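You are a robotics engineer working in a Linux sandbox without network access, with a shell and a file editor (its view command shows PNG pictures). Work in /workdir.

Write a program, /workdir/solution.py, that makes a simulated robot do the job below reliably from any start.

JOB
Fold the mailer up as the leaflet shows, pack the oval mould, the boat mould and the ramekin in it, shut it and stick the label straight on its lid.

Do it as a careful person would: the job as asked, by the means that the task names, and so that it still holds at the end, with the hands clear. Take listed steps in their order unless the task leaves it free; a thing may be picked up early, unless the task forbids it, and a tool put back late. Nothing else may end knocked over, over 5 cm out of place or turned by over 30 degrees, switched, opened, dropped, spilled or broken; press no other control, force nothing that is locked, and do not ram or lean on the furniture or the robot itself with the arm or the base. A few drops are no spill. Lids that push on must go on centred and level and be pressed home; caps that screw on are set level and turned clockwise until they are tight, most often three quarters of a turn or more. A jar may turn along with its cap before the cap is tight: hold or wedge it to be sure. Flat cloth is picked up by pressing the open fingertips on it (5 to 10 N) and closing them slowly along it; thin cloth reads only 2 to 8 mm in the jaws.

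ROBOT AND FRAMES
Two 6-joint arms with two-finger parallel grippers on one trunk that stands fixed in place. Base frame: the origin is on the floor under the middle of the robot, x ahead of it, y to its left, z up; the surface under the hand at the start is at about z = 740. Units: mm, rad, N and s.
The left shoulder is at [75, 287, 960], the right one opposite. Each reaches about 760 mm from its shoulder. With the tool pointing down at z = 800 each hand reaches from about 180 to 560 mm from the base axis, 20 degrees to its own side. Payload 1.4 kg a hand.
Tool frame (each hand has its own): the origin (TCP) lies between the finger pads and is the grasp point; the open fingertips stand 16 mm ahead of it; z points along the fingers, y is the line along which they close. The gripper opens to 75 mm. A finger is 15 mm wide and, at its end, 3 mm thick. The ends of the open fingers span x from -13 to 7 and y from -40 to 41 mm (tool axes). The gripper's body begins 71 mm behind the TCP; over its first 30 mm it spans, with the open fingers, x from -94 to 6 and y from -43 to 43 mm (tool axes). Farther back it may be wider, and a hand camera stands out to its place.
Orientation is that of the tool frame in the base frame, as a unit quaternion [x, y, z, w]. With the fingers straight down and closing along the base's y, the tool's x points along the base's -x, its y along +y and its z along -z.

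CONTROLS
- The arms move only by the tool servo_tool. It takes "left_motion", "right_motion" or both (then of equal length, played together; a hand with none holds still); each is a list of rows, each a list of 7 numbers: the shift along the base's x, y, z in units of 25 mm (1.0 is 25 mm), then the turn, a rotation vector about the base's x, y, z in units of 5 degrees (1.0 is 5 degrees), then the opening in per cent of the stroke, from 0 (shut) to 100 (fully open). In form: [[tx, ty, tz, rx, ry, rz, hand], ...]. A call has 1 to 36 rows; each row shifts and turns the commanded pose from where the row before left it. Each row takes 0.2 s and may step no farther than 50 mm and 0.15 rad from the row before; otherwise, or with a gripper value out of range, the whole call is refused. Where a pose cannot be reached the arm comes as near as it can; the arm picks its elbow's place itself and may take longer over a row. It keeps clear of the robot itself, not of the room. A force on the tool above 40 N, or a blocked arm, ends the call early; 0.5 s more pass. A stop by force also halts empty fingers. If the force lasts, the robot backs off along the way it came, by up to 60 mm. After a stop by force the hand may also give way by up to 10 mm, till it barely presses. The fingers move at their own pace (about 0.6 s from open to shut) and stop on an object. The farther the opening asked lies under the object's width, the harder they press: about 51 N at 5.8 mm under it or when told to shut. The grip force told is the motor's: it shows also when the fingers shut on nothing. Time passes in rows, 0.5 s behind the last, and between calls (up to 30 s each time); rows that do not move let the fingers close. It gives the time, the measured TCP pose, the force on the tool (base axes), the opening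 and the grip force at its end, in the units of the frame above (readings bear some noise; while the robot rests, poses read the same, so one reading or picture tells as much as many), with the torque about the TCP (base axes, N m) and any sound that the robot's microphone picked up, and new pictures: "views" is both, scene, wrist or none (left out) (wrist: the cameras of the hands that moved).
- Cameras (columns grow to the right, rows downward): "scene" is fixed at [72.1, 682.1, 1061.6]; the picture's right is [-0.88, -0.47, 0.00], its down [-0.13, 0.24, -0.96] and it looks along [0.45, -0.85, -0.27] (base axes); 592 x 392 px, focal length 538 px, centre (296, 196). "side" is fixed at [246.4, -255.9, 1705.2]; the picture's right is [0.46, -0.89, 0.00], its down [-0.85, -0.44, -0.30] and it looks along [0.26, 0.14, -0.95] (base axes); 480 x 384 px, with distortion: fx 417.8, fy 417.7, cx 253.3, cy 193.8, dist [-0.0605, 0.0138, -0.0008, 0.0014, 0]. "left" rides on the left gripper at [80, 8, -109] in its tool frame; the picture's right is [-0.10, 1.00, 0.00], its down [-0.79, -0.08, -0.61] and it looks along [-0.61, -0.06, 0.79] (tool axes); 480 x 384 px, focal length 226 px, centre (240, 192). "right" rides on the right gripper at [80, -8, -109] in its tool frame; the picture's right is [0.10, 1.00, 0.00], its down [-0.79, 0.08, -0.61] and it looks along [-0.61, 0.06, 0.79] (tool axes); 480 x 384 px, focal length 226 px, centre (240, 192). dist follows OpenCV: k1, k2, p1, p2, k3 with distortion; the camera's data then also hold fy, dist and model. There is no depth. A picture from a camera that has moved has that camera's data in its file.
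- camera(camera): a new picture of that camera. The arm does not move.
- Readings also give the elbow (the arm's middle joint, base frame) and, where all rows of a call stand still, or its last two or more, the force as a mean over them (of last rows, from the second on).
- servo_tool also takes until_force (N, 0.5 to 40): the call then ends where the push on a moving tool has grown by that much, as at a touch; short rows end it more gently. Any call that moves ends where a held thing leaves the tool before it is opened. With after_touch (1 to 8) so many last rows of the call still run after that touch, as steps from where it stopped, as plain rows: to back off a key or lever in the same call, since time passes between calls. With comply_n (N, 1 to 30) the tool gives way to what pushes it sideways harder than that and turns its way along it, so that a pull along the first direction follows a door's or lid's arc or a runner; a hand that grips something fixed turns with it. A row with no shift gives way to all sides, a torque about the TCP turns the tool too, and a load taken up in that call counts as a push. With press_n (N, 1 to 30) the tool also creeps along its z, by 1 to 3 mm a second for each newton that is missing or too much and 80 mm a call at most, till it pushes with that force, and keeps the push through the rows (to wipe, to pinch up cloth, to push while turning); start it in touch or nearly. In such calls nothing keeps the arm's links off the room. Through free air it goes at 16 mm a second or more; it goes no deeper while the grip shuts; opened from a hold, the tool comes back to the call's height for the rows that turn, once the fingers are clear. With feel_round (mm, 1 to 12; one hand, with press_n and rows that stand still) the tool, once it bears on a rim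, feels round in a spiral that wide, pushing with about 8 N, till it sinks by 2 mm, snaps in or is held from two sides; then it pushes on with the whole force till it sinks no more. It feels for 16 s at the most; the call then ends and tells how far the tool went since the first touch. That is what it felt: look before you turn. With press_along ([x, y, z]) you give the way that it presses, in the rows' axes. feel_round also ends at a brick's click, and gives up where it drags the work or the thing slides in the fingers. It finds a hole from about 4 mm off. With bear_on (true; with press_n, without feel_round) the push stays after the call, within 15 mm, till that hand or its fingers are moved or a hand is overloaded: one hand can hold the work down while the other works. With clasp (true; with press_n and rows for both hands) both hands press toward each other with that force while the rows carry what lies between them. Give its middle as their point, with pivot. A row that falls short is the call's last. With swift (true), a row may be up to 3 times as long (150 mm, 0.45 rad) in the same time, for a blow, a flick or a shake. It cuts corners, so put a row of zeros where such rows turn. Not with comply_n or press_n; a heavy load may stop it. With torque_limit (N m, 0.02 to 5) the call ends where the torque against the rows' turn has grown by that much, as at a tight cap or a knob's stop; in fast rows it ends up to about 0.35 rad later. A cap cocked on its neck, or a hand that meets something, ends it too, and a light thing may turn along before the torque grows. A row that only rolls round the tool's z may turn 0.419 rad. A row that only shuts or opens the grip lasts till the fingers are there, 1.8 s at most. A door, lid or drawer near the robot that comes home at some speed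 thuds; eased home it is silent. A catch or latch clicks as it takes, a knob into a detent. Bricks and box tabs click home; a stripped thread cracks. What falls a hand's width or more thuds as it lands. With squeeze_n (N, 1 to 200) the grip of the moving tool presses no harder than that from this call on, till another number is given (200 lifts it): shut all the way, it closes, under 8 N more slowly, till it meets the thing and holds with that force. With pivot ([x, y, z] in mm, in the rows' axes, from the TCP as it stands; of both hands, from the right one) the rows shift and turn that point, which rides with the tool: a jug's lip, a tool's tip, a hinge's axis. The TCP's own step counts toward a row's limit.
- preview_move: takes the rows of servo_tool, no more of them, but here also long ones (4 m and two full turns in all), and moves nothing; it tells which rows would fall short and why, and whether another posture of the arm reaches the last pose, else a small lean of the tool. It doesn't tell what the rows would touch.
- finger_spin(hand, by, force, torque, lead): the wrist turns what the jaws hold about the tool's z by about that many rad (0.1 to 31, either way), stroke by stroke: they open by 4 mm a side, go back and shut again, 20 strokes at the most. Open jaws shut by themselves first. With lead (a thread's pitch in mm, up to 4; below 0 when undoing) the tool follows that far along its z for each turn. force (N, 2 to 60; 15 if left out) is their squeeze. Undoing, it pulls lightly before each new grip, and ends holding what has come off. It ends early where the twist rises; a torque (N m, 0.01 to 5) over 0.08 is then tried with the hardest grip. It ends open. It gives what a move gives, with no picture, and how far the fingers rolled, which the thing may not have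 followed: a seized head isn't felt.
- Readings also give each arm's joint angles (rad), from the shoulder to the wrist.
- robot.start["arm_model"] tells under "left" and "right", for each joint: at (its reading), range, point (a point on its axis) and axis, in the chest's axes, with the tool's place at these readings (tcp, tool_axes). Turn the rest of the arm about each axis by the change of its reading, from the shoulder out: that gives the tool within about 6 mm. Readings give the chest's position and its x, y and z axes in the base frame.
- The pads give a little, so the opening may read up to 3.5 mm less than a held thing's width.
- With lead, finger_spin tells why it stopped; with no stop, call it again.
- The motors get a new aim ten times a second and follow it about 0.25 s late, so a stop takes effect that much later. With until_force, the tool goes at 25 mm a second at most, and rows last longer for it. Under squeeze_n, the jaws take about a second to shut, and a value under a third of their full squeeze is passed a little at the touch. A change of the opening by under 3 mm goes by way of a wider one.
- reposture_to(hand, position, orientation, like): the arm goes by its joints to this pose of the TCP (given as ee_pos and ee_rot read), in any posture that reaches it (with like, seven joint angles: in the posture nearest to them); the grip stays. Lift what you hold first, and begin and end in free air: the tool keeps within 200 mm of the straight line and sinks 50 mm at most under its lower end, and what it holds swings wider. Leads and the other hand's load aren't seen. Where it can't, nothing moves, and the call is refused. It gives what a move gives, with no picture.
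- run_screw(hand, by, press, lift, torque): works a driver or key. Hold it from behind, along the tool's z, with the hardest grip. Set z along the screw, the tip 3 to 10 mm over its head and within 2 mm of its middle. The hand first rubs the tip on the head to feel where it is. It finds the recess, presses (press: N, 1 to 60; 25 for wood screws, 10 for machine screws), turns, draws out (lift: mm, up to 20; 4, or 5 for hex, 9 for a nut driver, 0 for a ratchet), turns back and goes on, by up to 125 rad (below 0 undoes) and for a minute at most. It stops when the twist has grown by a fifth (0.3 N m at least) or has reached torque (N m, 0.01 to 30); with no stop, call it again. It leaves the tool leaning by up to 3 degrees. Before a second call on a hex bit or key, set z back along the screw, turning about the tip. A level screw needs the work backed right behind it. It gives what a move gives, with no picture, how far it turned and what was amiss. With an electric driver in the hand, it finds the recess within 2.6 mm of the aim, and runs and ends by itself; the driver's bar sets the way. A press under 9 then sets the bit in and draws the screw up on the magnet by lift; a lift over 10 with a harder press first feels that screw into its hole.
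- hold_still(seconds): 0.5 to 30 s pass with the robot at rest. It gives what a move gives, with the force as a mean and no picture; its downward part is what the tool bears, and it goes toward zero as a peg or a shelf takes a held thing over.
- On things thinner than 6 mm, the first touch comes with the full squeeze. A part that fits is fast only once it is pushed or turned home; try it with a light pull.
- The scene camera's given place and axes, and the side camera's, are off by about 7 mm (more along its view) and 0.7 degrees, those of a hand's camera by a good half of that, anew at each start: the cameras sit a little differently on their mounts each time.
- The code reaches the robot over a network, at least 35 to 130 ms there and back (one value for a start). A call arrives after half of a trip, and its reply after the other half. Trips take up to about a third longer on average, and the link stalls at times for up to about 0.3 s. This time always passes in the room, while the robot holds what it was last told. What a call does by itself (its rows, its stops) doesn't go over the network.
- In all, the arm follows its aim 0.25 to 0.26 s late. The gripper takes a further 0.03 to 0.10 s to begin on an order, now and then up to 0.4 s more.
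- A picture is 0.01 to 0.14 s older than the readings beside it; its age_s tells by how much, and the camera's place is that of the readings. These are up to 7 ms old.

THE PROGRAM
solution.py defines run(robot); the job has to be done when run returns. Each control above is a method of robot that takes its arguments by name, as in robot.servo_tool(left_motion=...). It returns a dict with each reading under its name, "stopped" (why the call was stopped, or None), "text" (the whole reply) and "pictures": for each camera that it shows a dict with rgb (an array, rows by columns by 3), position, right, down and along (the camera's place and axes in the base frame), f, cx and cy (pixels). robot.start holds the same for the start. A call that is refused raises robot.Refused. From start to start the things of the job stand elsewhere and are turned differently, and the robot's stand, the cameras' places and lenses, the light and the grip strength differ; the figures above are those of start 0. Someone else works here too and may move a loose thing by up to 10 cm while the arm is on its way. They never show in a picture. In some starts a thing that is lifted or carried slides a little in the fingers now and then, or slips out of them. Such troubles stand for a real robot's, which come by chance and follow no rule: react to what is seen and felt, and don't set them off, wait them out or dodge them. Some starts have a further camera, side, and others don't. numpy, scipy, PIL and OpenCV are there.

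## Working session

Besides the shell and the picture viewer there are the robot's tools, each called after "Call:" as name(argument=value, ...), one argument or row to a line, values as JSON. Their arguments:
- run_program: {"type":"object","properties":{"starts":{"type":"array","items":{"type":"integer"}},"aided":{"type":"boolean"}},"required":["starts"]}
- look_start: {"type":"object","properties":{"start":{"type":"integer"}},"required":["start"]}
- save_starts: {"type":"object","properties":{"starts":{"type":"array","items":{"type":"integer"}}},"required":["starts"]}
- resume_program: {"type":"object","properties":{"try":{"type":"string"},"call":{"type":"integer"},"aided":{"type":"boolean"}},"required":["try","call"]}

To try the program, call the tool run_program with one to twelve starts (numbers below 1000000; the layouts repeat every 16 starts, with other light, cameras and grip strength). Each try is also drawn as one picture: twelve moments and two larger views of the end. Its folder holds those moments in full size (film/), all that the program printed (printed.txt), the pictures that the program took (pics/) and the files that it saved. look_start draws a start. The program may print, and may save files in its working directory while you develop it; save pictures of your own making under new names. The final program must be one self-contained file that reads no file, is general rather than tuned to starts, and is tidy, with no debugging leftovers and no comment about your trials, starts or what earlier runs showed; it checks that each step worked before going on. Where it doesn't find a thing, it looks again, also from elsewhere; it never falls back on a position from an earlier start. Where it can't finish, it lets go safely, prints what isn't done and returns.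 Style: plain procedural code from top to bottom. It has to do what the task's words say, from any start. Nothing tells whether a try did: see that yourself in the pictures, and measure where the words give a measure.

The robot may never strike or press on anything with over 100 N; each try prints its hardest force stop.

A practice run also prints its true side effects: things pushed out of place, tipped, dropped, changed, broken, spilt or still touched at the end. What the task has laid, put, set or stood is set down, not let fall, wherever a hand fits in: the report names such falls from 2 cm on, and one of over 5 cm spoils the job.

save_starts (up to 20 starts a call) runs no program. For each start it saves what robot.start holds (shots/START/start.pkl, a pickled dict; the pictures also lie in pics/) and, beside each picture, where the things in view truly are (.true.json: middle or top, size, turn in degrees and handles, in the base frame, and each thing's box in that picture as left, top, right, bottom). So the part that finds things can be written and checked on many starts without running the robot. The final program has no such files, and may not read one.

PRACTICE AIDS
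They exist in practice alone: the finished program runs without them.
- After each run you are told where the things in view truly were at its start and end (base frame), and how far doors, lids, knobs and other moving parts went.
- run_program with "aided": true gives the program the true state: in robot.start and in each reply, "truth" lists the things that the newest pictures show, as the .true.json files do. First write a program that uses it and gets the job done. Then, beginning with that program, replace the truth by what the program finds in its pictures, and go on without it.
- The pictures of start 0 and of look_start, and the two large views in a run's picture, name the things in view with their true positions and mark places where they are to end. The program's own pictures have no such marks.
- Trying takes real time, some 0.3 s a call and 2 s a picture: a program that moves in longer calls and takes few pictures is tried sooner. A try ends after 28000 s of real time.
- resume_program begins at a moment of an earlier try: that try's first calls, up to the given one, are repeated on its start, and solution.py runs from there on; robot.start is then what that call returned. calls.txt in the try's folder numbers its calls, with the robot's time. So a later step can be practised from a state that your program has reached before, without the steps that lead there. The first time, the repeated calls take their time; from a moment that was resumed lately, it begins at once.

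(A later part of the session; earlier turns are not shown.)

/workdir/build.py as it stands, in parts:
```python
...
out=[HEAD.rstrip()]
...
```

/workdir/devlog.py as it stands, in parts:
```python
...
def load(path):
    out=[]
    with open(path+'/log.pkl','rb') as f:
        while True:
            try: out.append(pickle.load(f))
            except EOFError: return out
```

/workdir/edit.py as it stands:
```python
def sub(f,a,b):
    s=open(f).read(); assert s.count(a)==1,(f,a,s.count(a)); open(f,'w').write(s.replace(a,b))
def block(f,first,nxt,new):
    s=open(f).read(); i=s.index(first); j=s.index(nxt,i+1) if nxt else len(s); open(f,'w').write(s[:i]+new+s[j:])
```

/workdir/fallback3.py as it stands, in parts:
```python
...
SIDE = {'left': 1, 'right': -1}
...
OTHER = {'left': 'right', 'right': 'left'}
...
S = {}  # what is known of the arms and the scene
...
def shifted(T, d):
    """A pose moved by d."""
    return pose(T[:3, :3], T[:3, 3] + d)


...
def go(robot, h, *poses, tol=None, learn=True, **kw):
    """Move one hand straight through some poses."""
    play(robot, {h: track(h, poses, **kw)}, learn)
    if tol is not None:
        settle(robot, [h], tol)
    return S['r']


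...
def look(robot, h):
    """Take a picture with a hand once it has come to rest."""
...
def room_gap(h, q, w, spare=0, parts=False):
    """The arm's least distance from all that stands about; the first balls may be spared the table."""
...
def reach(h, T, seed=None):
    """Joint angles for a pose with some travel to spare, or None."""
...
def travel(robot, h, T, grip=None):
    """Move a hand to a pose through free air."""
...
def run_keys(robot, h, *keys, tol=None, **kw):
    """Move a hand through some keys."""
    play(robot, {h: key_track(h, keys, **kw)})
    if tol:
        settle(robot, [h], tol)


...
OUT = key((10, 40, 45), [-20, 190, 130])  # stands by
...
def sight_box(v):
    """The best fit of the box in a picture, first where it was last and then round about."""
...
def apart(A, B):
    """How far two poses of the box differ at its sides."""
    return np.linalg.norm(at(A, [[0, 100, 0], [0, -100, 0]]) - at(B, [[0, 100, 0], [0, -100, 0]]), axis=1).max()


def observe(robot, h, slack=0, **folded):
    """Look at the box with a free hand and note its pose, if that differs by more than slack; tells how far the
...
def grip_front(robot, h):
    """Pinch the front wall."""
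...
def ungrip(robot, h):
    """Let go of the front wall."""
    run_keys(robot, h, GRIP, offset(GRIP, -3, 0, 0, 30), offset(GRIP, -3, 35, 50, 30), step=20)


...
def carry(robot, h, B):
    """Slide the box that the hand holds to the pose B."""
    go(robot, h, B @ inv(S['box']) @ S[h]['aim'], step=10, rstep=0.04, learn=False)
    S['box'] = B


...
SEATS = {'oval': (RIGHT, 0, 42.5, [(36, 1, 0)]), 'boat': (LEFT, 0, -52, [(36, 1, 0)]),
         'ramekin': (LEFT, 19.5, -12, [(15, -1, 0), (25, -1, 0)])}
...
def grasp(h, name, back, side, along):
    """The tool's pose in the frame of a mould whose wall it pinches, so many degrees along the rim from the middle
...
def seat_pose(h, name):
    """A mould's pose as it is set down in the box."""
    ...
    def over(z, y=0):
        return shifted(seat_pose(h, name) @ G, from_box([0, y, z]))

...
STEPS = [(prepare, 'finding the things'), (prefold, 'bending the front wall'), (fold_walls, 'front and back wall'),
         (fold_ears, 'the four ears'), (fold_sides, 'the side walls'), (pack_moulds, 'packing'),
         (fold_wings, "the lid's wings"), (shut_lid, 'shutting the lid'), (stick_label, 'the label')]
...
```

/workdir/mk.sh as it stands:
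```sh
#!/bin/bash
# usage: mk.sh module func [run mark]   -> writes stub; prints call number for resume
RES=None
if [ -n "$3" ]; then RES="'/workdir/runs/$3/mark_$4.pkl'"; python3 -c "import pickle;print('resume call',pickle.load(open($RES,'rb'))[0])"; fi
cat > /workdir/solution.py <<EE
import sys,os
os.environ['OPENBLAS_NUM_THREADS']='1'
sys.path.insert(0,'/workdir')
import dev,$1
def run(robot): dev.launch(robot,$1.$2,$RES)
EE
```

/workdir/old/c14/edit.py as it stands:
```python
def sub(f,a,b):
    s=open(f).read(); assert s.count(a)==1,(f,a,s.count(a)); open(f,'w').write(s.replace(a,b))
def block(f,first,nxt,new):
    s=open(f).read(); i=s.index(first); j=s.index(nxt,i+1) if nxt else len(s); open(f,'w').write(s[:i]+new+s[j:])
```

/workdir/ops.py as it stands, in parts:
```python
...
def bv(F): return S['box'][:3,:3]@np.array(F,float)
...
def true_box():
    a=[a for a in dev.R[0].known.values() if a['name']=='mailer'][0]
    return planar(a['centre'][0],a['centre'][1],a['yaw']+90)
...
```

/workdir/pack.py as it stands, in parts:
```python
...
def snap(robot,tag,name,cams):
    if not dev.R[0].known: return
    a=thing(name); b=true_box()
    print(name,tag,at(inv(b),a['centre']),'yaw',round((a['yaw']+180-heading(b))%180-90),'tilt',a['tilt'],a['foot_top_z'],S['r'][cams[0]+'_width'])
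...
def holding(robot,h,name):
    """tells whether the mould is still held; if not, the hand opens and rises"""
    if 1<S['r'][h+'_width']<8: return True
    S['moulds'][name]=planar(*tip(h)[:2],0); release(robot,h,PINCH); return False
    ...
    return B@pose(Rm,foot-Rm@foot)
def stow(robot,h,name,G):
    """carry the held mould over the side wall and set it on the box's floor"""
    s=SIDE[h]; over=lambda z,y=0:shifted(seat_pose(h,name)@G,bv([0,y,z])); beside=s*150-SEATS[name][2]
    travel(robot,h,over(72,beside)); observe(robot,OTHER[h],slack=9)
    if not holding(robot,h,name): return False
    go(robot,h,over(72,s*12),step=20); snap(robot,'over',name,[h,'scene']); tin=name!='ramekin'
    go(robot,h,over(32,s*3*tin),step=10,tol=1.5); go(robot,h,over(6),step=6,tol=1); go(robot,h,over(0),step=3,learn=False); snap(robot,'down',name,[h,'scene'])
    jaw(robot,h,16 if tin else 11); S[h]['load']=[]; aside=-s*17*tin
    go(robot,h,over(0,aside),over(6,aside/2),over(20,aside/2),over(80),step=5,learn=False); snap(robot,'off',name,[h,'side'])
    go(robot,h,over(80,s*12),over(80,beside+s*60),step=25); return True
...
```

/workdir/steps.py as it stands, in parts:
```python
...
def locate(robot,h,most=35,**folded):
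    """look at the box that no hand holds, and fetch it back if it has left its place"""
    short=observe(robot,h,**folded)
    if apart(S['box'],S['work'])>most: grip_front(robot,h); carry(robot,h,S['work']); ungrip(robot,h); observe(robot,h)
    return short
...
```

```bash
cd /workdir && cat devlog.py | head -50; ls runs/116_start121 | head -30; cat x3.py | head -60; for f in play swing match_edges view_of search_box back_off; do sed -n "/^def $f(/,/^\(def\|[A-Z#]\)/p" fallback3.py | head -n -3; echo; done
```

```text
import pickle, copy
class Proxy:
    def __init__(s,robot,state=None):
        s._r=robot; s.start=robot.start; s.Refused=robot.Refused; s._f=open('log.pkl','wb'); s.n=0; s.known={}; s.tag=''; s.last=robot.start
        s._dump('start',{},robot.start)
    def _dump(s,name,kw,r):
        s.known.update({a['name']:a for a in r.get('truth') or []})
        pickle.dump(dict(n=s.n,name=name,kw=kw,r=r,tag=s.tag),s._f); s._f.flush()
    def __getattr__(s,name):
        f=getattr(s._r,name)
        def call(**kw):
            r=f(**kw); s.n+=1; s._dump(name,kw,r); s.last=r; return r
        return call
def load(path):
    out=[]
    with open(path+'/log.pkl','rb') as f:
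        while True:
            try: out.append(pickle.load(f))
            except EOFError: return out
calls.txt
film
film.png
held.pkl
held.png
log.pkl
mark__fold_ears.pkl
mark__fold_sides.pkl
mark__fold_walls.pkl
mark__fold_wings.pkl
mark__pack_moulds.pkl
mark__prefold.pkl
mark__prepare.pkl
mark__shut_lid.pkl
mark__stick_label.pkl
mark_back.pkl
mark_bearL.pkl
mark_bearR.pkl
mark_boat.pkl
mark_cal.pkl
mark_clear.pkl
mark_end.pkl
mark_fearL.pkl
mark_fearR.pkl
mark_flap.pkl
mark_front.pkl
mark_label.pkl
mark_oval.pkl
mark_pre.pkl
mark_raisedL.pkl
"""dev: whole job with forced troubles in some starts"""
import os,job,lid,pre,steps
from job import *
def once(mod,name,f):
    old=getattr(mod,name)
    def new(*a,**k): setattr(mod,name,old); print('FORCED',name); return f(old,*a,**k)
    setattr(mod,name,new)
def bad_shut(old,robot,h):
    k=rearkey(-24,85,0,75); run_keys(robot,h,mv(k,0,55,70),mv(k,0,15,25),k,side=1,step=15,tol=2)
    run_keys(robot,h,k,*[rearkey(l,80,-18,75,2) for l in(5,24,42,60,75,88)],side=1); P('bad',A('flap','lid','back'))
    run_keys(robot,h,rearkey(85,72,-15,50),rearkey(50,72,-10,50),key((10,45,90),[-10,130,170],40),side=1,step=15); return True
def run(robot):
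    s=int(os.getcwd().split('start')[1])
    if s%6==0: once(steps,'steer',lambda old,*a,**k:False)
    if s%6==1: once(steps,'fold_back',lambda old,*a,**k:old(*a,**k)*0)
    if s%6==2: once(lid,'shut',bad_shut)
    job.run(robot)
def play(robot, tracks, learn=True, again=3):
    """Move the hands together along tracks of (pose, opening, load), and go on after harmless stops."""
    n = max(len(t) for t in tracks.values())
    tracks = {h: t + t[-1:] * (n - len(t)) for h, t in tracks.items()}
    plan = {}
    driven = {}
    for h, t in tracks.items():
        plan[h], driven[h] = commands(h, [(T, t[k - 1][1] if 0 < k < n - 1 else w, F) for k, (T, w, F) in enumerate(t)])
    rows, index = rows_for(plan, n)
    for a in range(0, len(index), 36):
        r = robot.servo_tool(views='none', **{h + '_motion': rows[h][a:a + 36] for h in plan})
        short = {h: text for h in plan for name, text in r.items() if name.startswith(h + ' hand out of reach')}
        why = r['stopped'] or next(iter(short.values()), '')
        end = min(a + (int(number_after(why, 'row ')) if 'row ' in why else 36), len(index))
        k = index[end - 1]
        for h in plan:
            S[h]['Tc'] = advance(S[h]['Tc'], rows[h][a:end], number_after(short[h], 'short by ') if h in short else 0)
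            S[h].update(way=plan[h][k][2], qd=plan[h][k][3], aim=tracks[h][k][0], grip=tracks[h][k][1],
                        F=tracks[h][k][2], unsure=h in short or S[h]['unsure'])
        anew = {h: read_pose(r, h) if r['stopped'] else advance(read_pose(S['r'], h), rows.get(h, [])[a:end])
                for h in HANDS}
        take_reading(r)

        def gap(h, T):
            return np.linalg.norm(T[:3, 3] - r[h + '_ee_pos'])

        gave_way = any(gap(h, S[h]['Tc']) > 45 > gap(h, anew[h]) + 20 for h in plan if not np.any(S[h]['F'][:3]))
        if r['stopped'] or gave_way:
            bearing = {h: [(S[h]['aim'], S[h]['grip'], S[h]['F'])]
                       for h in HANDS if h not in plan and np.any(S[h]['F'][:3])}
            for h in HANDS:
                S[h].update(Tc=anew[h], unsure=not r['stopped'])
                if h not in bearing:
                    S[h].update(way=np.zeros(6), aim=true_pose(h), F=np.zeros(3))
            harmless = 'left the tool' in why and not any(S[h].get('load') for h in plan)
            if again and harmless:
                return play(robot, {**bearing, **{h: t[k:] + t[-1:] for h, t in tracks.items()}}, False, again - 1)
            if again and not r['stopped']:
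                return play(robot, {**bearing, **{h: track(h, [t[k][0]], t[k][1]) + t[k:] for h, t in tracks.items()}},
                            False, again - 1)
            if again and bearing:
                play(robot, bearing, again=0)
            return r
        if short:
            return play(robot, {h: t[k + 1 + 3 * (3 - again):] + t[-1:] for h, t in tracks.items()}, False,
                        again - 1) if again else r
    for h in plan:
        s = S[h]
        if learn and not np.any(s['F'][:3]):
            short = np.clip(s['qd'] - s['q'], -0.01, 0.01)
            for j in np.flatnonzero(driven[h]):
                s['band'][int(s['way'][j] > 0), j] += 0.6 * short[j]
            s['band'] = np.clip(s['band'], FRICTION - 0.03, FRICTION + 0.03)
    return r

def swing(h, T, grip=None):
    """Rows that lead to a pose by turning all joints evenly, with the least detour that keeps the arm clear."""
    w = S[h]['grip'] if grip is None else grip
    q0 = backward(h, S[h]['aim'], joints(h))[0]
    q1 = reach(h, T, q0)
    q1 = backward(h, T, q0)[0] if q1 is None else q1
    other = balls(OTHER[h], joints(OTHER[h]), S[OTHER[h]]['grip'])

    def gap(q):
        return min(room_gap(h, q, w), arms_gap(h, q, w, other))

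    ends = [(q, gap(q) - 3) for q in (q0, q1)]
    middle = (q0 + q1) / 2
    best = -1000000000.0, None
    for d in DETOURS:
        via = np.clip(backward(h, shifted(forward(h, middle)[0], d), middle, 6)[0], JOINT_MIN + 0.1, JOINT_MAX - 0.1)
        way = between(h, q0, via) + between(h, via, q1)
        least = 1000000000.0
        for q in way:
            least = min(least, gap(q) - min(18, *[g + 20 * np.abs(q - end).max() for end, g in ends]))
            if least < best[0]:
                break
        best = max(best, (least, way), key=lambda b: b[0])
        if least > 0:
            break
    return [(forward(h, q)[0], w, np.zeros(3)) for q in best[1] + [q1]]

def match_edges(v, F, C, reach):
    """Pair points of the outline with the edges near them in the picture."""
    i, loc, u, n, seen, oncard, _ = edge_points(F, C)
    k = np.clip(np.int32(u), 0, [479, 383])
    ok = np.flatnonzero(seen & ~oncard & (v['mask'][k[:, 1], k[:, 0]] == 0))
    off, g = find_edges(v['f'], u[ok], n[ok], reach)
    good = g > 6
    k = ok[good]
    return i[k], loc[k], u[k] + n[k] * off[good, None], n[k], len(ok)

def view_of(h, pic):
    """A hand's picture with its camera's pose and a mask over the robot."""
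    M = S[h].get('mount', MOUNT[h])
    C = true_pose(h) @ M
    own = np.zeros((384, 480), np.uint8)
    draw_hulls(own, M, hand_hulls(S['r'][h + '_width']))
    mask = cv2.dilate(own, np.ones((9, 9) if 'mount' in S[h] else (25, 25)))
    mask[:4] = mask[-4:] = 1
    mask[:, :4] = mask[:, -4:] = 1
    other = np.zeros_like(own)
    draw_hulls(other, C, arm_hulls(OTHER[h]))
    mask |= cv2.dilate(other, np.ones((9, 9)))
    return dict(h=h, rgb=pic['rgb'], f=cardness(pic['rgb']), mask=mask, q=S[h]['q'] + sag(h, S[h]['q']), C=C,
                width=S['r'][h + '_width'])

def search_box(v, B, ang):
    """Poses far and wide round B at which the box would cover the card in the picture."""
    F = frames(ang)[OUTLINE[::5, 0].astype(int)]
    P = np.einsum('ijk,ik->ij', F[:, :3, :2], OUTLINE[::5, 1:3] - 4 * OUTLINE[::5, 3:5]) + F[:, :3, 3]
    card = np.where(v['mask'] > 0, 0.6, colours(v['rgb'])[0])
    g = np.stack(np.meshgrid(*[np.arange(-120, 121, 10.0)] * 2, [0]), -1).reshape(-1, 1, 3)
    found = []
    for a in range(-30, 31, 10):
        u = project(v['C'], at(B @ turned(a), P) + g)
        score = map_coordinates(card, [u[..., 1], u[..., 0]], order=0, cval=0.6).mean(1)
        found.append((score.max(), shifted(B @ turned(a), g[score.argmax(), 0])))
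    return [B for _, B in sorted(found, key=lambda f: -f[0])[:3]]

def back_off(robot, h, w, far=90):
    """Stop pushing, open the fingers and draw them back along their length."""
    T = S[h]['aim'] = true_pose(h)
    go(robot, h, T, grip=w, still=3, learn=False)
    go(robot, h, shifted(T, -far * T[:3, 2]), step=15)
```

```bash
cd /workdir && cat > t60.py <<'E'
import devlog,glob,numpy as np,sys
from multiprocessing import Pool
def one(p):
    try: L=devlog.load(p)
    except Exception as e: return ''
    last={}; out=[]
    for e in L:
        r=e['r']
        for a in r.get('truth') or []:
            n=a['name']
            if n not in('mailer','oval mould','boat mould','ramekin'): continue
            c=np.array(a['centre'])
            if n in last and np.linalg.norm((c-last[n][0])[:2])>25:
                k0=last[n][1]
                P=np.array([x['r'][h+'_ee_pos'] for x in L[k0:e['n']+1] for h in('left','right') if h+'_ee_pos' in x['r']])
                d=min(np.linalg.norm(P-c,axis=1).min(),np.linalg.norm(P-last[n][0],axis=1).min())
                if d>(75 if n=='mailer' else 110) and e['n']-k0<25: out.append(f"{n[:4]}:{k0}-{e['n']} {(c-last[n][0])[:2]} yaw{a['yaw']-last[n][2]:.0f} d{d:.0f}")
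            last[n]=(c,e['n'],a['yaw'])
    return p+' '+' | '.join(out)
if __name__=='__main__':
    with Pool(6) as P:
        for s in P.map(one,sorted(glob.glob('runs/11[46]_*'))): print(s[:600])
E
timeout 500 python3 t60.py; grep -h "ramekin over\|ramekin down\|boat over\|oval over" runs/116_*/out.txt | sort -k2,3 | cut -c1-110
```

```text
runs/114_start101 mail:97-98 [-31.  -2.] yaw0 d88 | mail:335-336 [25. 24.] yaw-1 d89
runs/114_start104 mail:101-102 [-31.  -1.] yaw0 d87 | mail:365-366 [40.  1.] yaw-1 d76
runs/114_start105 mail:141-142 [-28.   0.] yaw0 d92 | mail:147-148 [ 15. -24.] yaw1 d78 | mail:380-381 [27. 17.] yaw1 d86
runs/114_start106 mail:54-55 [-99.  -2.] yaw10 d118 | mail:85-86 [-30.  -1.] yaw0 d87 | mail:334-335 [23. 11.] yaw0 d89
runs/114_start107 mail:54-55 [-45.  36.] yaw3 d92 | mail:85-86 [-30.  -4.] yaw0 d83
runs/114_start108 mail:96-97 [-45. -36.] yaw-24 d96 | mail:140-141 [-25.  -2.] yaw1 d98 | mail:393-394 [34.  9.] yaw1 d81
runs/114_start109 mail:51-52 [ -9. -24.] yaw-7 d89 | mail:77-78 [-30.  -2.] yaw0 d91 | mail:327-328 [24. 18.] yaw0 d85
runs/114_start92 mail:95-96 [-53. -35.] yaw-26 d102 | mail:144-145 [-27.  -3.] yaw0 d98 | mail:401-402 [33.  8.] yaw1 d81
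runs/114_start93 mail:79-80 [-31.  -2.] yaw-1 d90 | mail:325-326 [18. 23.] yaw0 d85
runs/114_start96 mail:95-96 [-40.  48.] yaw22 d88 | mail:121-122 [-28.   2.] yaw0 d90 | mail:363-364 [29. 15.] yaw-1 d91
runs/116_start110 mail:92-93 [-67.  60.] yaw-3 d82 | mail:119-120 [-28.   0.] yaw0 d90 | mail:374-375 [26. 17.] yaw-2 d93
runs/116_start111 mail:129-130 [-34.  -5.] yaw0 d99 | mail:135-136 [26.  1.] yaw-4 d78 | mail:378-379 [34. 10.] yaw-2 d82
runs/116_start112 mail:104-105 [-43.  51.] yaw23 d86 | mail:133-134 [-29.  -1.] yaw0 d89 | mail:375-376 [26. 12.] yaw2 d88
runs/116_start113 mail:54-55 [-63.   5.] yaw3 d117 | mail:85-86 [-30.  -2.] yaw0 d84 | mail:332-333 [18. 20.] yaw0 d91
runs/116_start114 mail:81-82 [-29.   0.] yaw0 d104
runs/116_start115 mail:96-97 [-59.  56.] yaw30 d86 | mail:121-122 [-30.   1.] yaw0 d90 | mail:379-380 [24. 14.] yaw2 d85
runs/116_start116 mail:100-101 [-67.   4.] yaw-15 d119 | mail:141-142 [-31.  -7.] yaw0 d80 | mail:391-392 [29.  7.] yaw-1 d79 | mail:640-641 [-24.  -8.] yaw-13 d110 | boat:640-641 [-37.  -6.] yaw-14 d118
runs/116_start117 mail:99-100 [-32.  -4.] yaw-1 d87 | mail:335-336 [25. 11.] yaw3 d84
runs/116_start118 mail:75-76 [-51.  13.] yaw3 d118 | mail:102-103 [-32.  -2.] yaw0 d89 | rame:414-415 [43. 38.] yaw-1 d115
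runs/116_start119 mail:96-97 [-68.  41.] yaw5 d109 | mail:120-121 [-27.   1.] yaw0 d88 | mail:377-378 [38.  9.] yaw2 d83
runs/116_start120 mail:104-105 [-34.  -1.] yaw0 d87
runs/116_start121 mail:140-141 [-30.   0.] yaw0 d90 | mail:419-420 [31. 20.] yaw1 d87
410 boat over [  3.3 -39.1  84. ] yaw -5 tilt 9 [813.0, 835.0] 2.0
428 boat over [  3.7 -38.2  81. ] yaw -5 tilt 10 [809.0, 833.0] 1.6
444 boat over [ -2. -39.  86.] yaw -3 tilt 9 [815.0, 838.0] 2.3
447 boat over [ -0.3 -39.   87. ] yaw -2 tilt 10 [814.0, 840.0] 2.5
451 boat over [  1.3 -39.   91. ] yaw -4 tilt 9 [819.0, 842.0] 2.0
456 boat over [ -3.4 -35.1  78. ] yaw -6 tilt 10 [805.0, 831.0] 1.8
459 boat over [  0.4 -39.   83. ] yaw -5 tilt 9 [811.0, 835.0] 1.9
461 boat over [  0. -38.  86.] yaw -2 tilt 9 [815.0, 838.0] 2.3
464 boat over [ -1. -38.  84.] yaw -2 tilt 9 [813.0, 836.0] 2.3
467 boat over [  4.3 -38.1  87. ] yaw -7 tilt 9 [816.0, 839.0] 1.8
469 boat over [ -3.3 -36.9  84. ] yaw -4 tilt 9 [812.0, 836.0] 2.3
495 boat over [  3. -41.  88.] yaw -7 tilt 8 [816.0, 839.0] 2.3
362 oval over [-5.  29.2 86. ] yaw 4 tilt 8 [812.0, 840.0] 3.3
365 oval over [-1.5 29.  92. ] yaw 4 tilt 8 [819.0, 846.0] 3.1
387 oval over [-4.1 30.9 94. ] yaw 2 tilt 6 [821.0, 847.0] 3.1
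391 oval over [-2.5 29.  95. ] yaw 4 tilt 8 [821.0, 849.0] 3.3
407 oval over [-3.5 27.9 88. ] yaw 6 tilt 8 [815.0, 841.0] 3.1
407 oval over [-5. 27. 92.] yaw 3 tilt 7 [819.0, 845.0] 2.9
411 oval over [ 0.5 28.  95. ] yaw 5 tilt 8 [821.0, 850.0] 3.0
420 oval over [-3. 29. 91.] yaw 5 tilt 8 [817.0, 844.0] 2.6
421 oval over [-2.5 31.  90. ] yaw 6 tilt 9 [815.0, 845.0] 2.7
423 oval over [-2.  28.1 88. ] yaw 5 tilt 7 [815.0, 841.0] 3.1
423 oval over [-3. 29. 89.] yaw 6 tilt 8 [816.0, 842.0] 2.9
451 oval over [-4. 26. 88.] yaw 6 tilt 8 [814.0, 841.0] 2.7
452 ramekin down [17.7 -9.6 18. ] yaw 79 tilt 5 [743.0, 772.0] 3.4
486 ramekin down [16. -9. 15.] yaw 3 tilt 2 [742.0, 767.0] 3.4
491 ramekin down [17.2 -8.7 15. ] yaw 39 tilt 2 [743.0, 767.0] 3.6
492 ramekin down [15.7 -8.6 15. ] yaw -90 tilt 2 [742.0, 767.0] 4.0
497 ramekin down [14. -7. 15.] yaw 86 tilt 2 [743.0, 767.0] 3.7
500 ramekin down [18.3 -7.4 19. ] yaw 76 tilt 4 [746.0, 773.0] 3.8
500 ramekin down [20.9 -7.4 16. ] yaw 77 tilt 5 [742.0, 770.0] 2.8
509 ramekin down [16. -5. 15.] yaw 53 tilt 3 [743.0, 768.0] 3.9
511 ramekin down [16. -9. 15.] yaw 39 tilt 2 [742.0, 767.0] 3.4
512 ramekin down [15.7 -7.6 15. ] yaw 79 tilt 3 [742.0, 768.0] 3.4
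512 ramekin down [16.9 -7.3 15. ] yaw -56 tilt 2 [743.0, 767.0] 3.5
535 ramekin down [14. -6. 16.] yaw 89 tilt 1 [744.0, 768.0] 4.0
445 ramekin over [16.1  2.4 89. ] yaw 79 tilt 5 [815.0, 843.0] 3.4
478 ramekin over [15.  3. 84.] yaw 3 tilt 2 [812.0, 836.0] 3.4
486 ramekin over [14.1  2.5 86. ] yaw -90 tilt 2 [814.0, 838.0] 4.0
486 ramekin over [17.   2.3 83. ] yaw 38 tilt 2 [810.0, 835.0] 3.6
491 ramekin over [14.  4. 89.] yaw 86 tilt 2 [817.0, 842.0] 3.7
495 ramekin over [18.1  3.7 85. ] yaw 77 tilt 5 [811.0, 839.0] 2.7
496 ramekin over [13.9  4.5 91. ] yaw 76 tilt 4 [818.0, 844.0] 3.8
503 ramekin over [17.  1. 87.] yaw 40 tilt 2 [815.0, 839.0] 3.4
503 ramekin over [18.   2.7 87. ] yaw -56 tilt 2 [815.0, 839.0] 3.5
505 ramekin over [16.  5. 88.] yaw 54 tilt 3 [816.0, 840.0] 3.9
507 ramekin over [15.2  5.5 85. ] yaw 79 tilt 3 [812.0, 838.0] 3.4
530 ramekin over [14.  7. 88.] yaw 89 tilt 1 [817.0, 840.0] 4.0
```

```bash
cd /workdir && grep -n "def locate" -A6 *.py | grep -v "^final\|^fallback\|^solution" | cut -c1-260; cat > t61.py <<'E'
import pickle,glob,core
from job import *
np.set_printoptions(precision=1,suppress=True,linewidth=200)
for p in sorted(glob.glob('runs/116_*')):
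    S.clear(); S.update(pickle.load(open(p+'/mark_oval.pkl','rb'))[1]); out=[]
    for name,(h,x,y,sl) in SEATS.items():
        for slant in sl:
            G=grasp(h,name,*slant); s=SIDE[h]; row=[]
            for z,dx in((72,0),(92,-12*(name=='ramekin'))):
                Ts=[shifted(seat_pose(h,name)@G,bv([dx,yy,z])) for yy in np.linspace(s*150-y,s*12,5)]
                qs=[reach(h,T) for T in Ts]
                row.append('X' if any(q is None for q in qs) else '%.2f/%.0f'%(min(min((q-QMIN).min(),(QMAX-q).min()) for q in qs) if 'QMIN' in globals() else 0,min(room_gap(h,q,0) for q in qs)))
            out.append(name[:4]+' '+' '.join(row))
    print(p[-3:],S['box'][:2,3],' | '.join(out))
E
python3 t61.py; grep -n "JOINT_MIN" build.py texts.py | cut -c1-200; cat > t62.py <<'E'
import devlog,glob
from multiprocessing import Pool
def one(p):
    L=devlog.load(p); marks=[(int(l.split()[0]),l.split()[2]) for l in open(p+'/out.txt') if ' MARK ' in l]; out=[]
    for e in L:
        s=e['r'].get('stopped')
        if s: out.append(f"{e['n']} after {[m for k,m in marks if k<e['n']][-1:]} {s[:60]} w{e['r']['left_width']},{e['r']['right_width']}")
    return p[5:]+' '+' | '.join(o for o in out if 'left the tool' not in o or any(k in o for k in('_fold_sides','oval','boat','cal')))
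with Pool(6) as P:
    for s in P.map(one,sorted(glob.glob('runs/11[46]_*'))): print(s[:400])
E
python3 t62.py
```

```text
e1.py:89:sub('steps.py',"def locate(robot,h,**folded):","def locate(robot,h,most=35,**folded):")
e1.py-90-sub('steps.py',"if apart(S['box'],S['work'])>35: grip","if apart(S['box'],S['work'])>most: grip")
e1.py-91-sub('steps.py',"ungrip_lid(robot,L); locate(robot,R);","ungrip_lid(robot,L); locate(robot,R,15);")
e1.py-92-sub('steps.py',"LID=key((2,40,90),[55,45,135])","LID=key((2,40,90),[52,45,135])")
e1.py-93-sub('steps.py',"<20 and kept:","<20 and (kept or sg>0):")
e1.py-94-sub('steps.py',"S['work'][0,3]=390;","S['work'][0,3]=np.clip(S['edge']+45,372,390);")
e1.py-95-sub('steps.py',"press(robot,R,(8,35,0),[22,50],25)","press(robot,R,(8,35,0),[22,50],23)")
--
--
--
--
--
--
steps.py:137:def locate(robot,h,most=35,**folded):
steps.py-138-    """look at the box that no hand holds, and fetch it back if it has left its place"""
steps.py-139-    short=observe(robot,h,**folded)
steps.py-140-    if apart(S['box'],S['work'])>most: grip_front(robot,h); carry(robot,h,S['work']); ungrip(robot,h); observe(robot,h)
steps.py-141-    return short
steps.py-142-def swap(robot,h):
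steps.py-143-    """this hand takes the front wall over from the other"""
110 [390.4  61.9] oval 0.00/5 0.00/6 | boat 0.00/5 0.00/5 | rame 0.00/9 0.00/21 | rame 0.00/8 0.00/20
111 [391.5  46.8] oval 0.00/5 0.00/6 | boat 0.00/5 0.00/5 | rame 0.00/9 0.00/21 | rame 0.00/8 0.00/20
112 [390.4   5.8] oval 0.00/5 0.00/6 | boat 0.00/5 0.00/5 | rame 0.00/9 0.00/21 | rame 0.00/8 0.00/21
113 [408.8  -9.1] oval 0.00/5 0.00/6 | boat 0.00/5 0.00/5 | rame 0.00/9 0.00/21 | rame 0.00/9 0.00/21
114 [394.2   8.7] oval 0.00/5 0.00/6 | boat 0.00/5 0.00/5 | rame 0.00/9 0.00/21 | rame 0.00/9 0.00/21
115 [391.6 -38.1] oval 0.00/5 0.00/6 | boat 0.00/5 0.00/5 | rame 0.00/9 0.00/21 | rame 0.00/9 0.00/21
116 [392.4   7.4] oval 0.00/5 0.00/6 | boat 0.00/5 0.00/5 | rame 0.00/9 0.00/21 | rame 0.00/8 0.00/21
117 [393.8 -35.4] oval 0.00/5 0.00/6 | boat 0.00/5 0.00/5 | rame 0.00/9 0.00/21 | rame 0.00/9 0.00/21
118 [393.8 -36.1] oval 0.00/5 0.00/6 | boat 0.00/5 0.00/5 | rame 0.00/9 0.00/21 | rame 0.00/9 0.00/21
119 [390.9  39.7] oval 0.00/5 0.00/6 | boat 0.00/5 0.00/5 | rame 0.00/9 0.00/21 | rame 0.00/8 0.00/20
120 [391.3 -31.7] oval 0.00/5 0.00/6 | boat 0.00/5 0.00/5 | rame 0.00/9 0.00/21 | rame 0.00/9 0.00/21
121 [391.3 -38.7] oval 0.00/5 0.00/6 | boat 0.00/5 0.00/5 | rame 0.00/9 0.00/21 | rame 0.00/9 0.00/21
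texts.py:32: rubkey='rub_key',liftkey='lift_key',heldkey='held_key',lidpt='lid_point',flappt='flap_point',L='LEFT',R='RIGHT',KP='STIFFNESS',BAND='FRICTION',PLAY='BACKLASH',LO='JOINT_MIN',HI='JOINT_MAX
114_start101 277 after ['raisedL'] stopped in row 18 (left hand): the arm was blocked; the comm w0.0,2.1
114_start104 
114_start105 
114_start106 
114_start107 
114_start108 
114_start109 
114_start92 
114_start93 
114_start96 
116_start110 
116_start111 
116_start112 437 after ['oval'] stopped in row 7 (left hand): the force on the tool passed i w28.2,0.2
116_start113 745 after ['label'] stopped in row 1 (left hand): the force on the tool passed i w0.0,7.8
116_start114 
116_start115 653 after ['_shut_lid'] stopped in row 1 (right hand): the force on the tool passed  w0.2,0.1
116_start116 
116_start117 
116_start118 
116_start119 
116_start120 
116_start121 
```

```bash
cd /workdir && cat > e60.py <<'E'
from edit import *
sub('steps.py',"def locate(robot,h,most=35,**folded):","def locate(robot,h,most=35,slack=0,**folded):")
sub('steps.py',"    short=observe(robot,h,**folded)\n    if apart(S['box'],S['work'])>most","    short=observe(robot,h,slack,**folded)\n    if apart(S['box'],S['work'])>most")
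block('pack.py',"def stow(","    go(robot,h,over(32,",'''def box_below(robot,h):
    """tells whether the hand sees the box where it is thought to stand"""
    share,B=sight(look(robot,h))[:2]; print('below',round(share,2),round(apart(B,S['box'])),'true',round(apart(true_box(),S['box'])))
    return share>0.35 and apart(B,S['box'])<15
def stow(robot,h,name,G):
    """carry the held mould over the side wall, well clear of it and of the lid, and set it on the box's floor"""
    s=SIDE[h]; over=lambda z,y=0,x=0:shifted(seat_pose(h,name)@G,bv([x,y,z])); beside=s*150-SEATS[name][2]
    travel(robot,h,over(92,beside,-12))
    for again in range(3):
        if again: go(robot,h,over(92,beside,-12),step=20)
        locate(robot,OTHER[h],45,9)
        if not holding(robot,h,name): return False
        go(robot,h,over(92,beside,-12),over(92,s*12,-12),step=20); snap(robot,'over',name,[h,'scene'])
        if box_below(robot,h): break
    go(robot,h,over(72,s*12),step=10); tin=name!='ramekin'
''')
E
grep -n "sight_box" texts.py | cut -c1-50; grep -o "[a-z_]*='sight_box'" texts.py; grep -n "^def sight" *.py | grep -v "final\|fallback\|solution"; grep -n "stow" texts.py | cut -c1-200; python3 e60.py && sed -n '/^def box_below/,/^def packed/p' pack.py
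```

```text
seen.py:25:def sight_box(v):
def box_below(robot,h):
    """tells whether the hand sees the box where it is thought to stand"""
    share,B=sight(look(robot,h))[:2]; print('below',round(share,2),round(apart(B,S['box'])),'true',round(apart(true_box(),S['box'])))
    return share>0.35 and apart(B,S['box'])<15
def stow(robot,h,name,G):
    """carry the held mould over the side wall, well clear of it and of the lid, and set it on the box's floor"""
    s=SIDE[h]; over=lambda z,y=0,x=0:shifted(seat_pose(h,name)@G,bv([x,y,z])); beside=s*150-SEATS[name][2]
    travel(robot,h,over(92,beside,-12))
    for again in range(3):
        if again: go(robot,h,over(92,beside,-12),step=20)
        locate(robot,OTHER[h],45,9)
        if not holding(robot,h,name): return False
        go(robot,h,over(92,beside,-12),over(92,s*12,-12),step=20); snap(robot,'over',name,[h,'scene'])
        if box_below(robot,h): break
    go(robot,h,over(72,s*12),step=10); tin=name!='ramekin'
    go(robot,h,over(32,s*3*tin),step=10,tol=1.5); go(robot,h,over(6),step=6,tol=1); go(robot,h,over(0),step=3,learn=False); snap(robot,'down',name,[h,'scene'])
    jaw(robot,h,16 if tin else 11); S[h]['load']=[]; aside=-s*17*tin
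    go(robot,h,over(0,aside),over(6,aside/2),over(20,aside/2),over(80),step=5,learn=False); snap(robot,'off',name,[h,'side'])
    go(robot,h,over(80,s*12),over(80,beside+s*60),step=25); return True
def packed(name):
```

```bash
cd /workdir && python3 -c "
from edit import *
sub('pack.py','share,B=sight(look','share,B=sight_box(look')" && cat > x4.py <<'E'
"""dev: job up to the packing; in some starts the box is really shifted just after it was looked at"""
import os,job,pack
from job import *
def run(robot):
    s=int(os.getcwd().split('start')[1]); old=pack.locate; count=[0]
    plan={160:(0,[0,65]),161:(1,[5,-70]),162:(2,[10,-85]),163:(2,[12,-24]),164:(1,[20,20]),165:(0,[15,25])}.get(s)
    def new(robot,h,most=35,slack=0,**k):
        r=old(robot,h,most,slack,**k)
        if slack:
            if plan and count[0]==plan[0]:
                B=S['box']; print('FORCED',plan); grip_front(robot,h); carry(robot,h,shifted(B,[*plan[1],0])); ungrip(robot,h); run_keys(robot,h,OUT); S['box']=B
            count[0]+=1
        return r
    pack.locate=new; del job.STEPS[6:]; job.run(robot)
E
./mk.sh x4 run; python3 -c "import x4"
```

```text
(no output)
```

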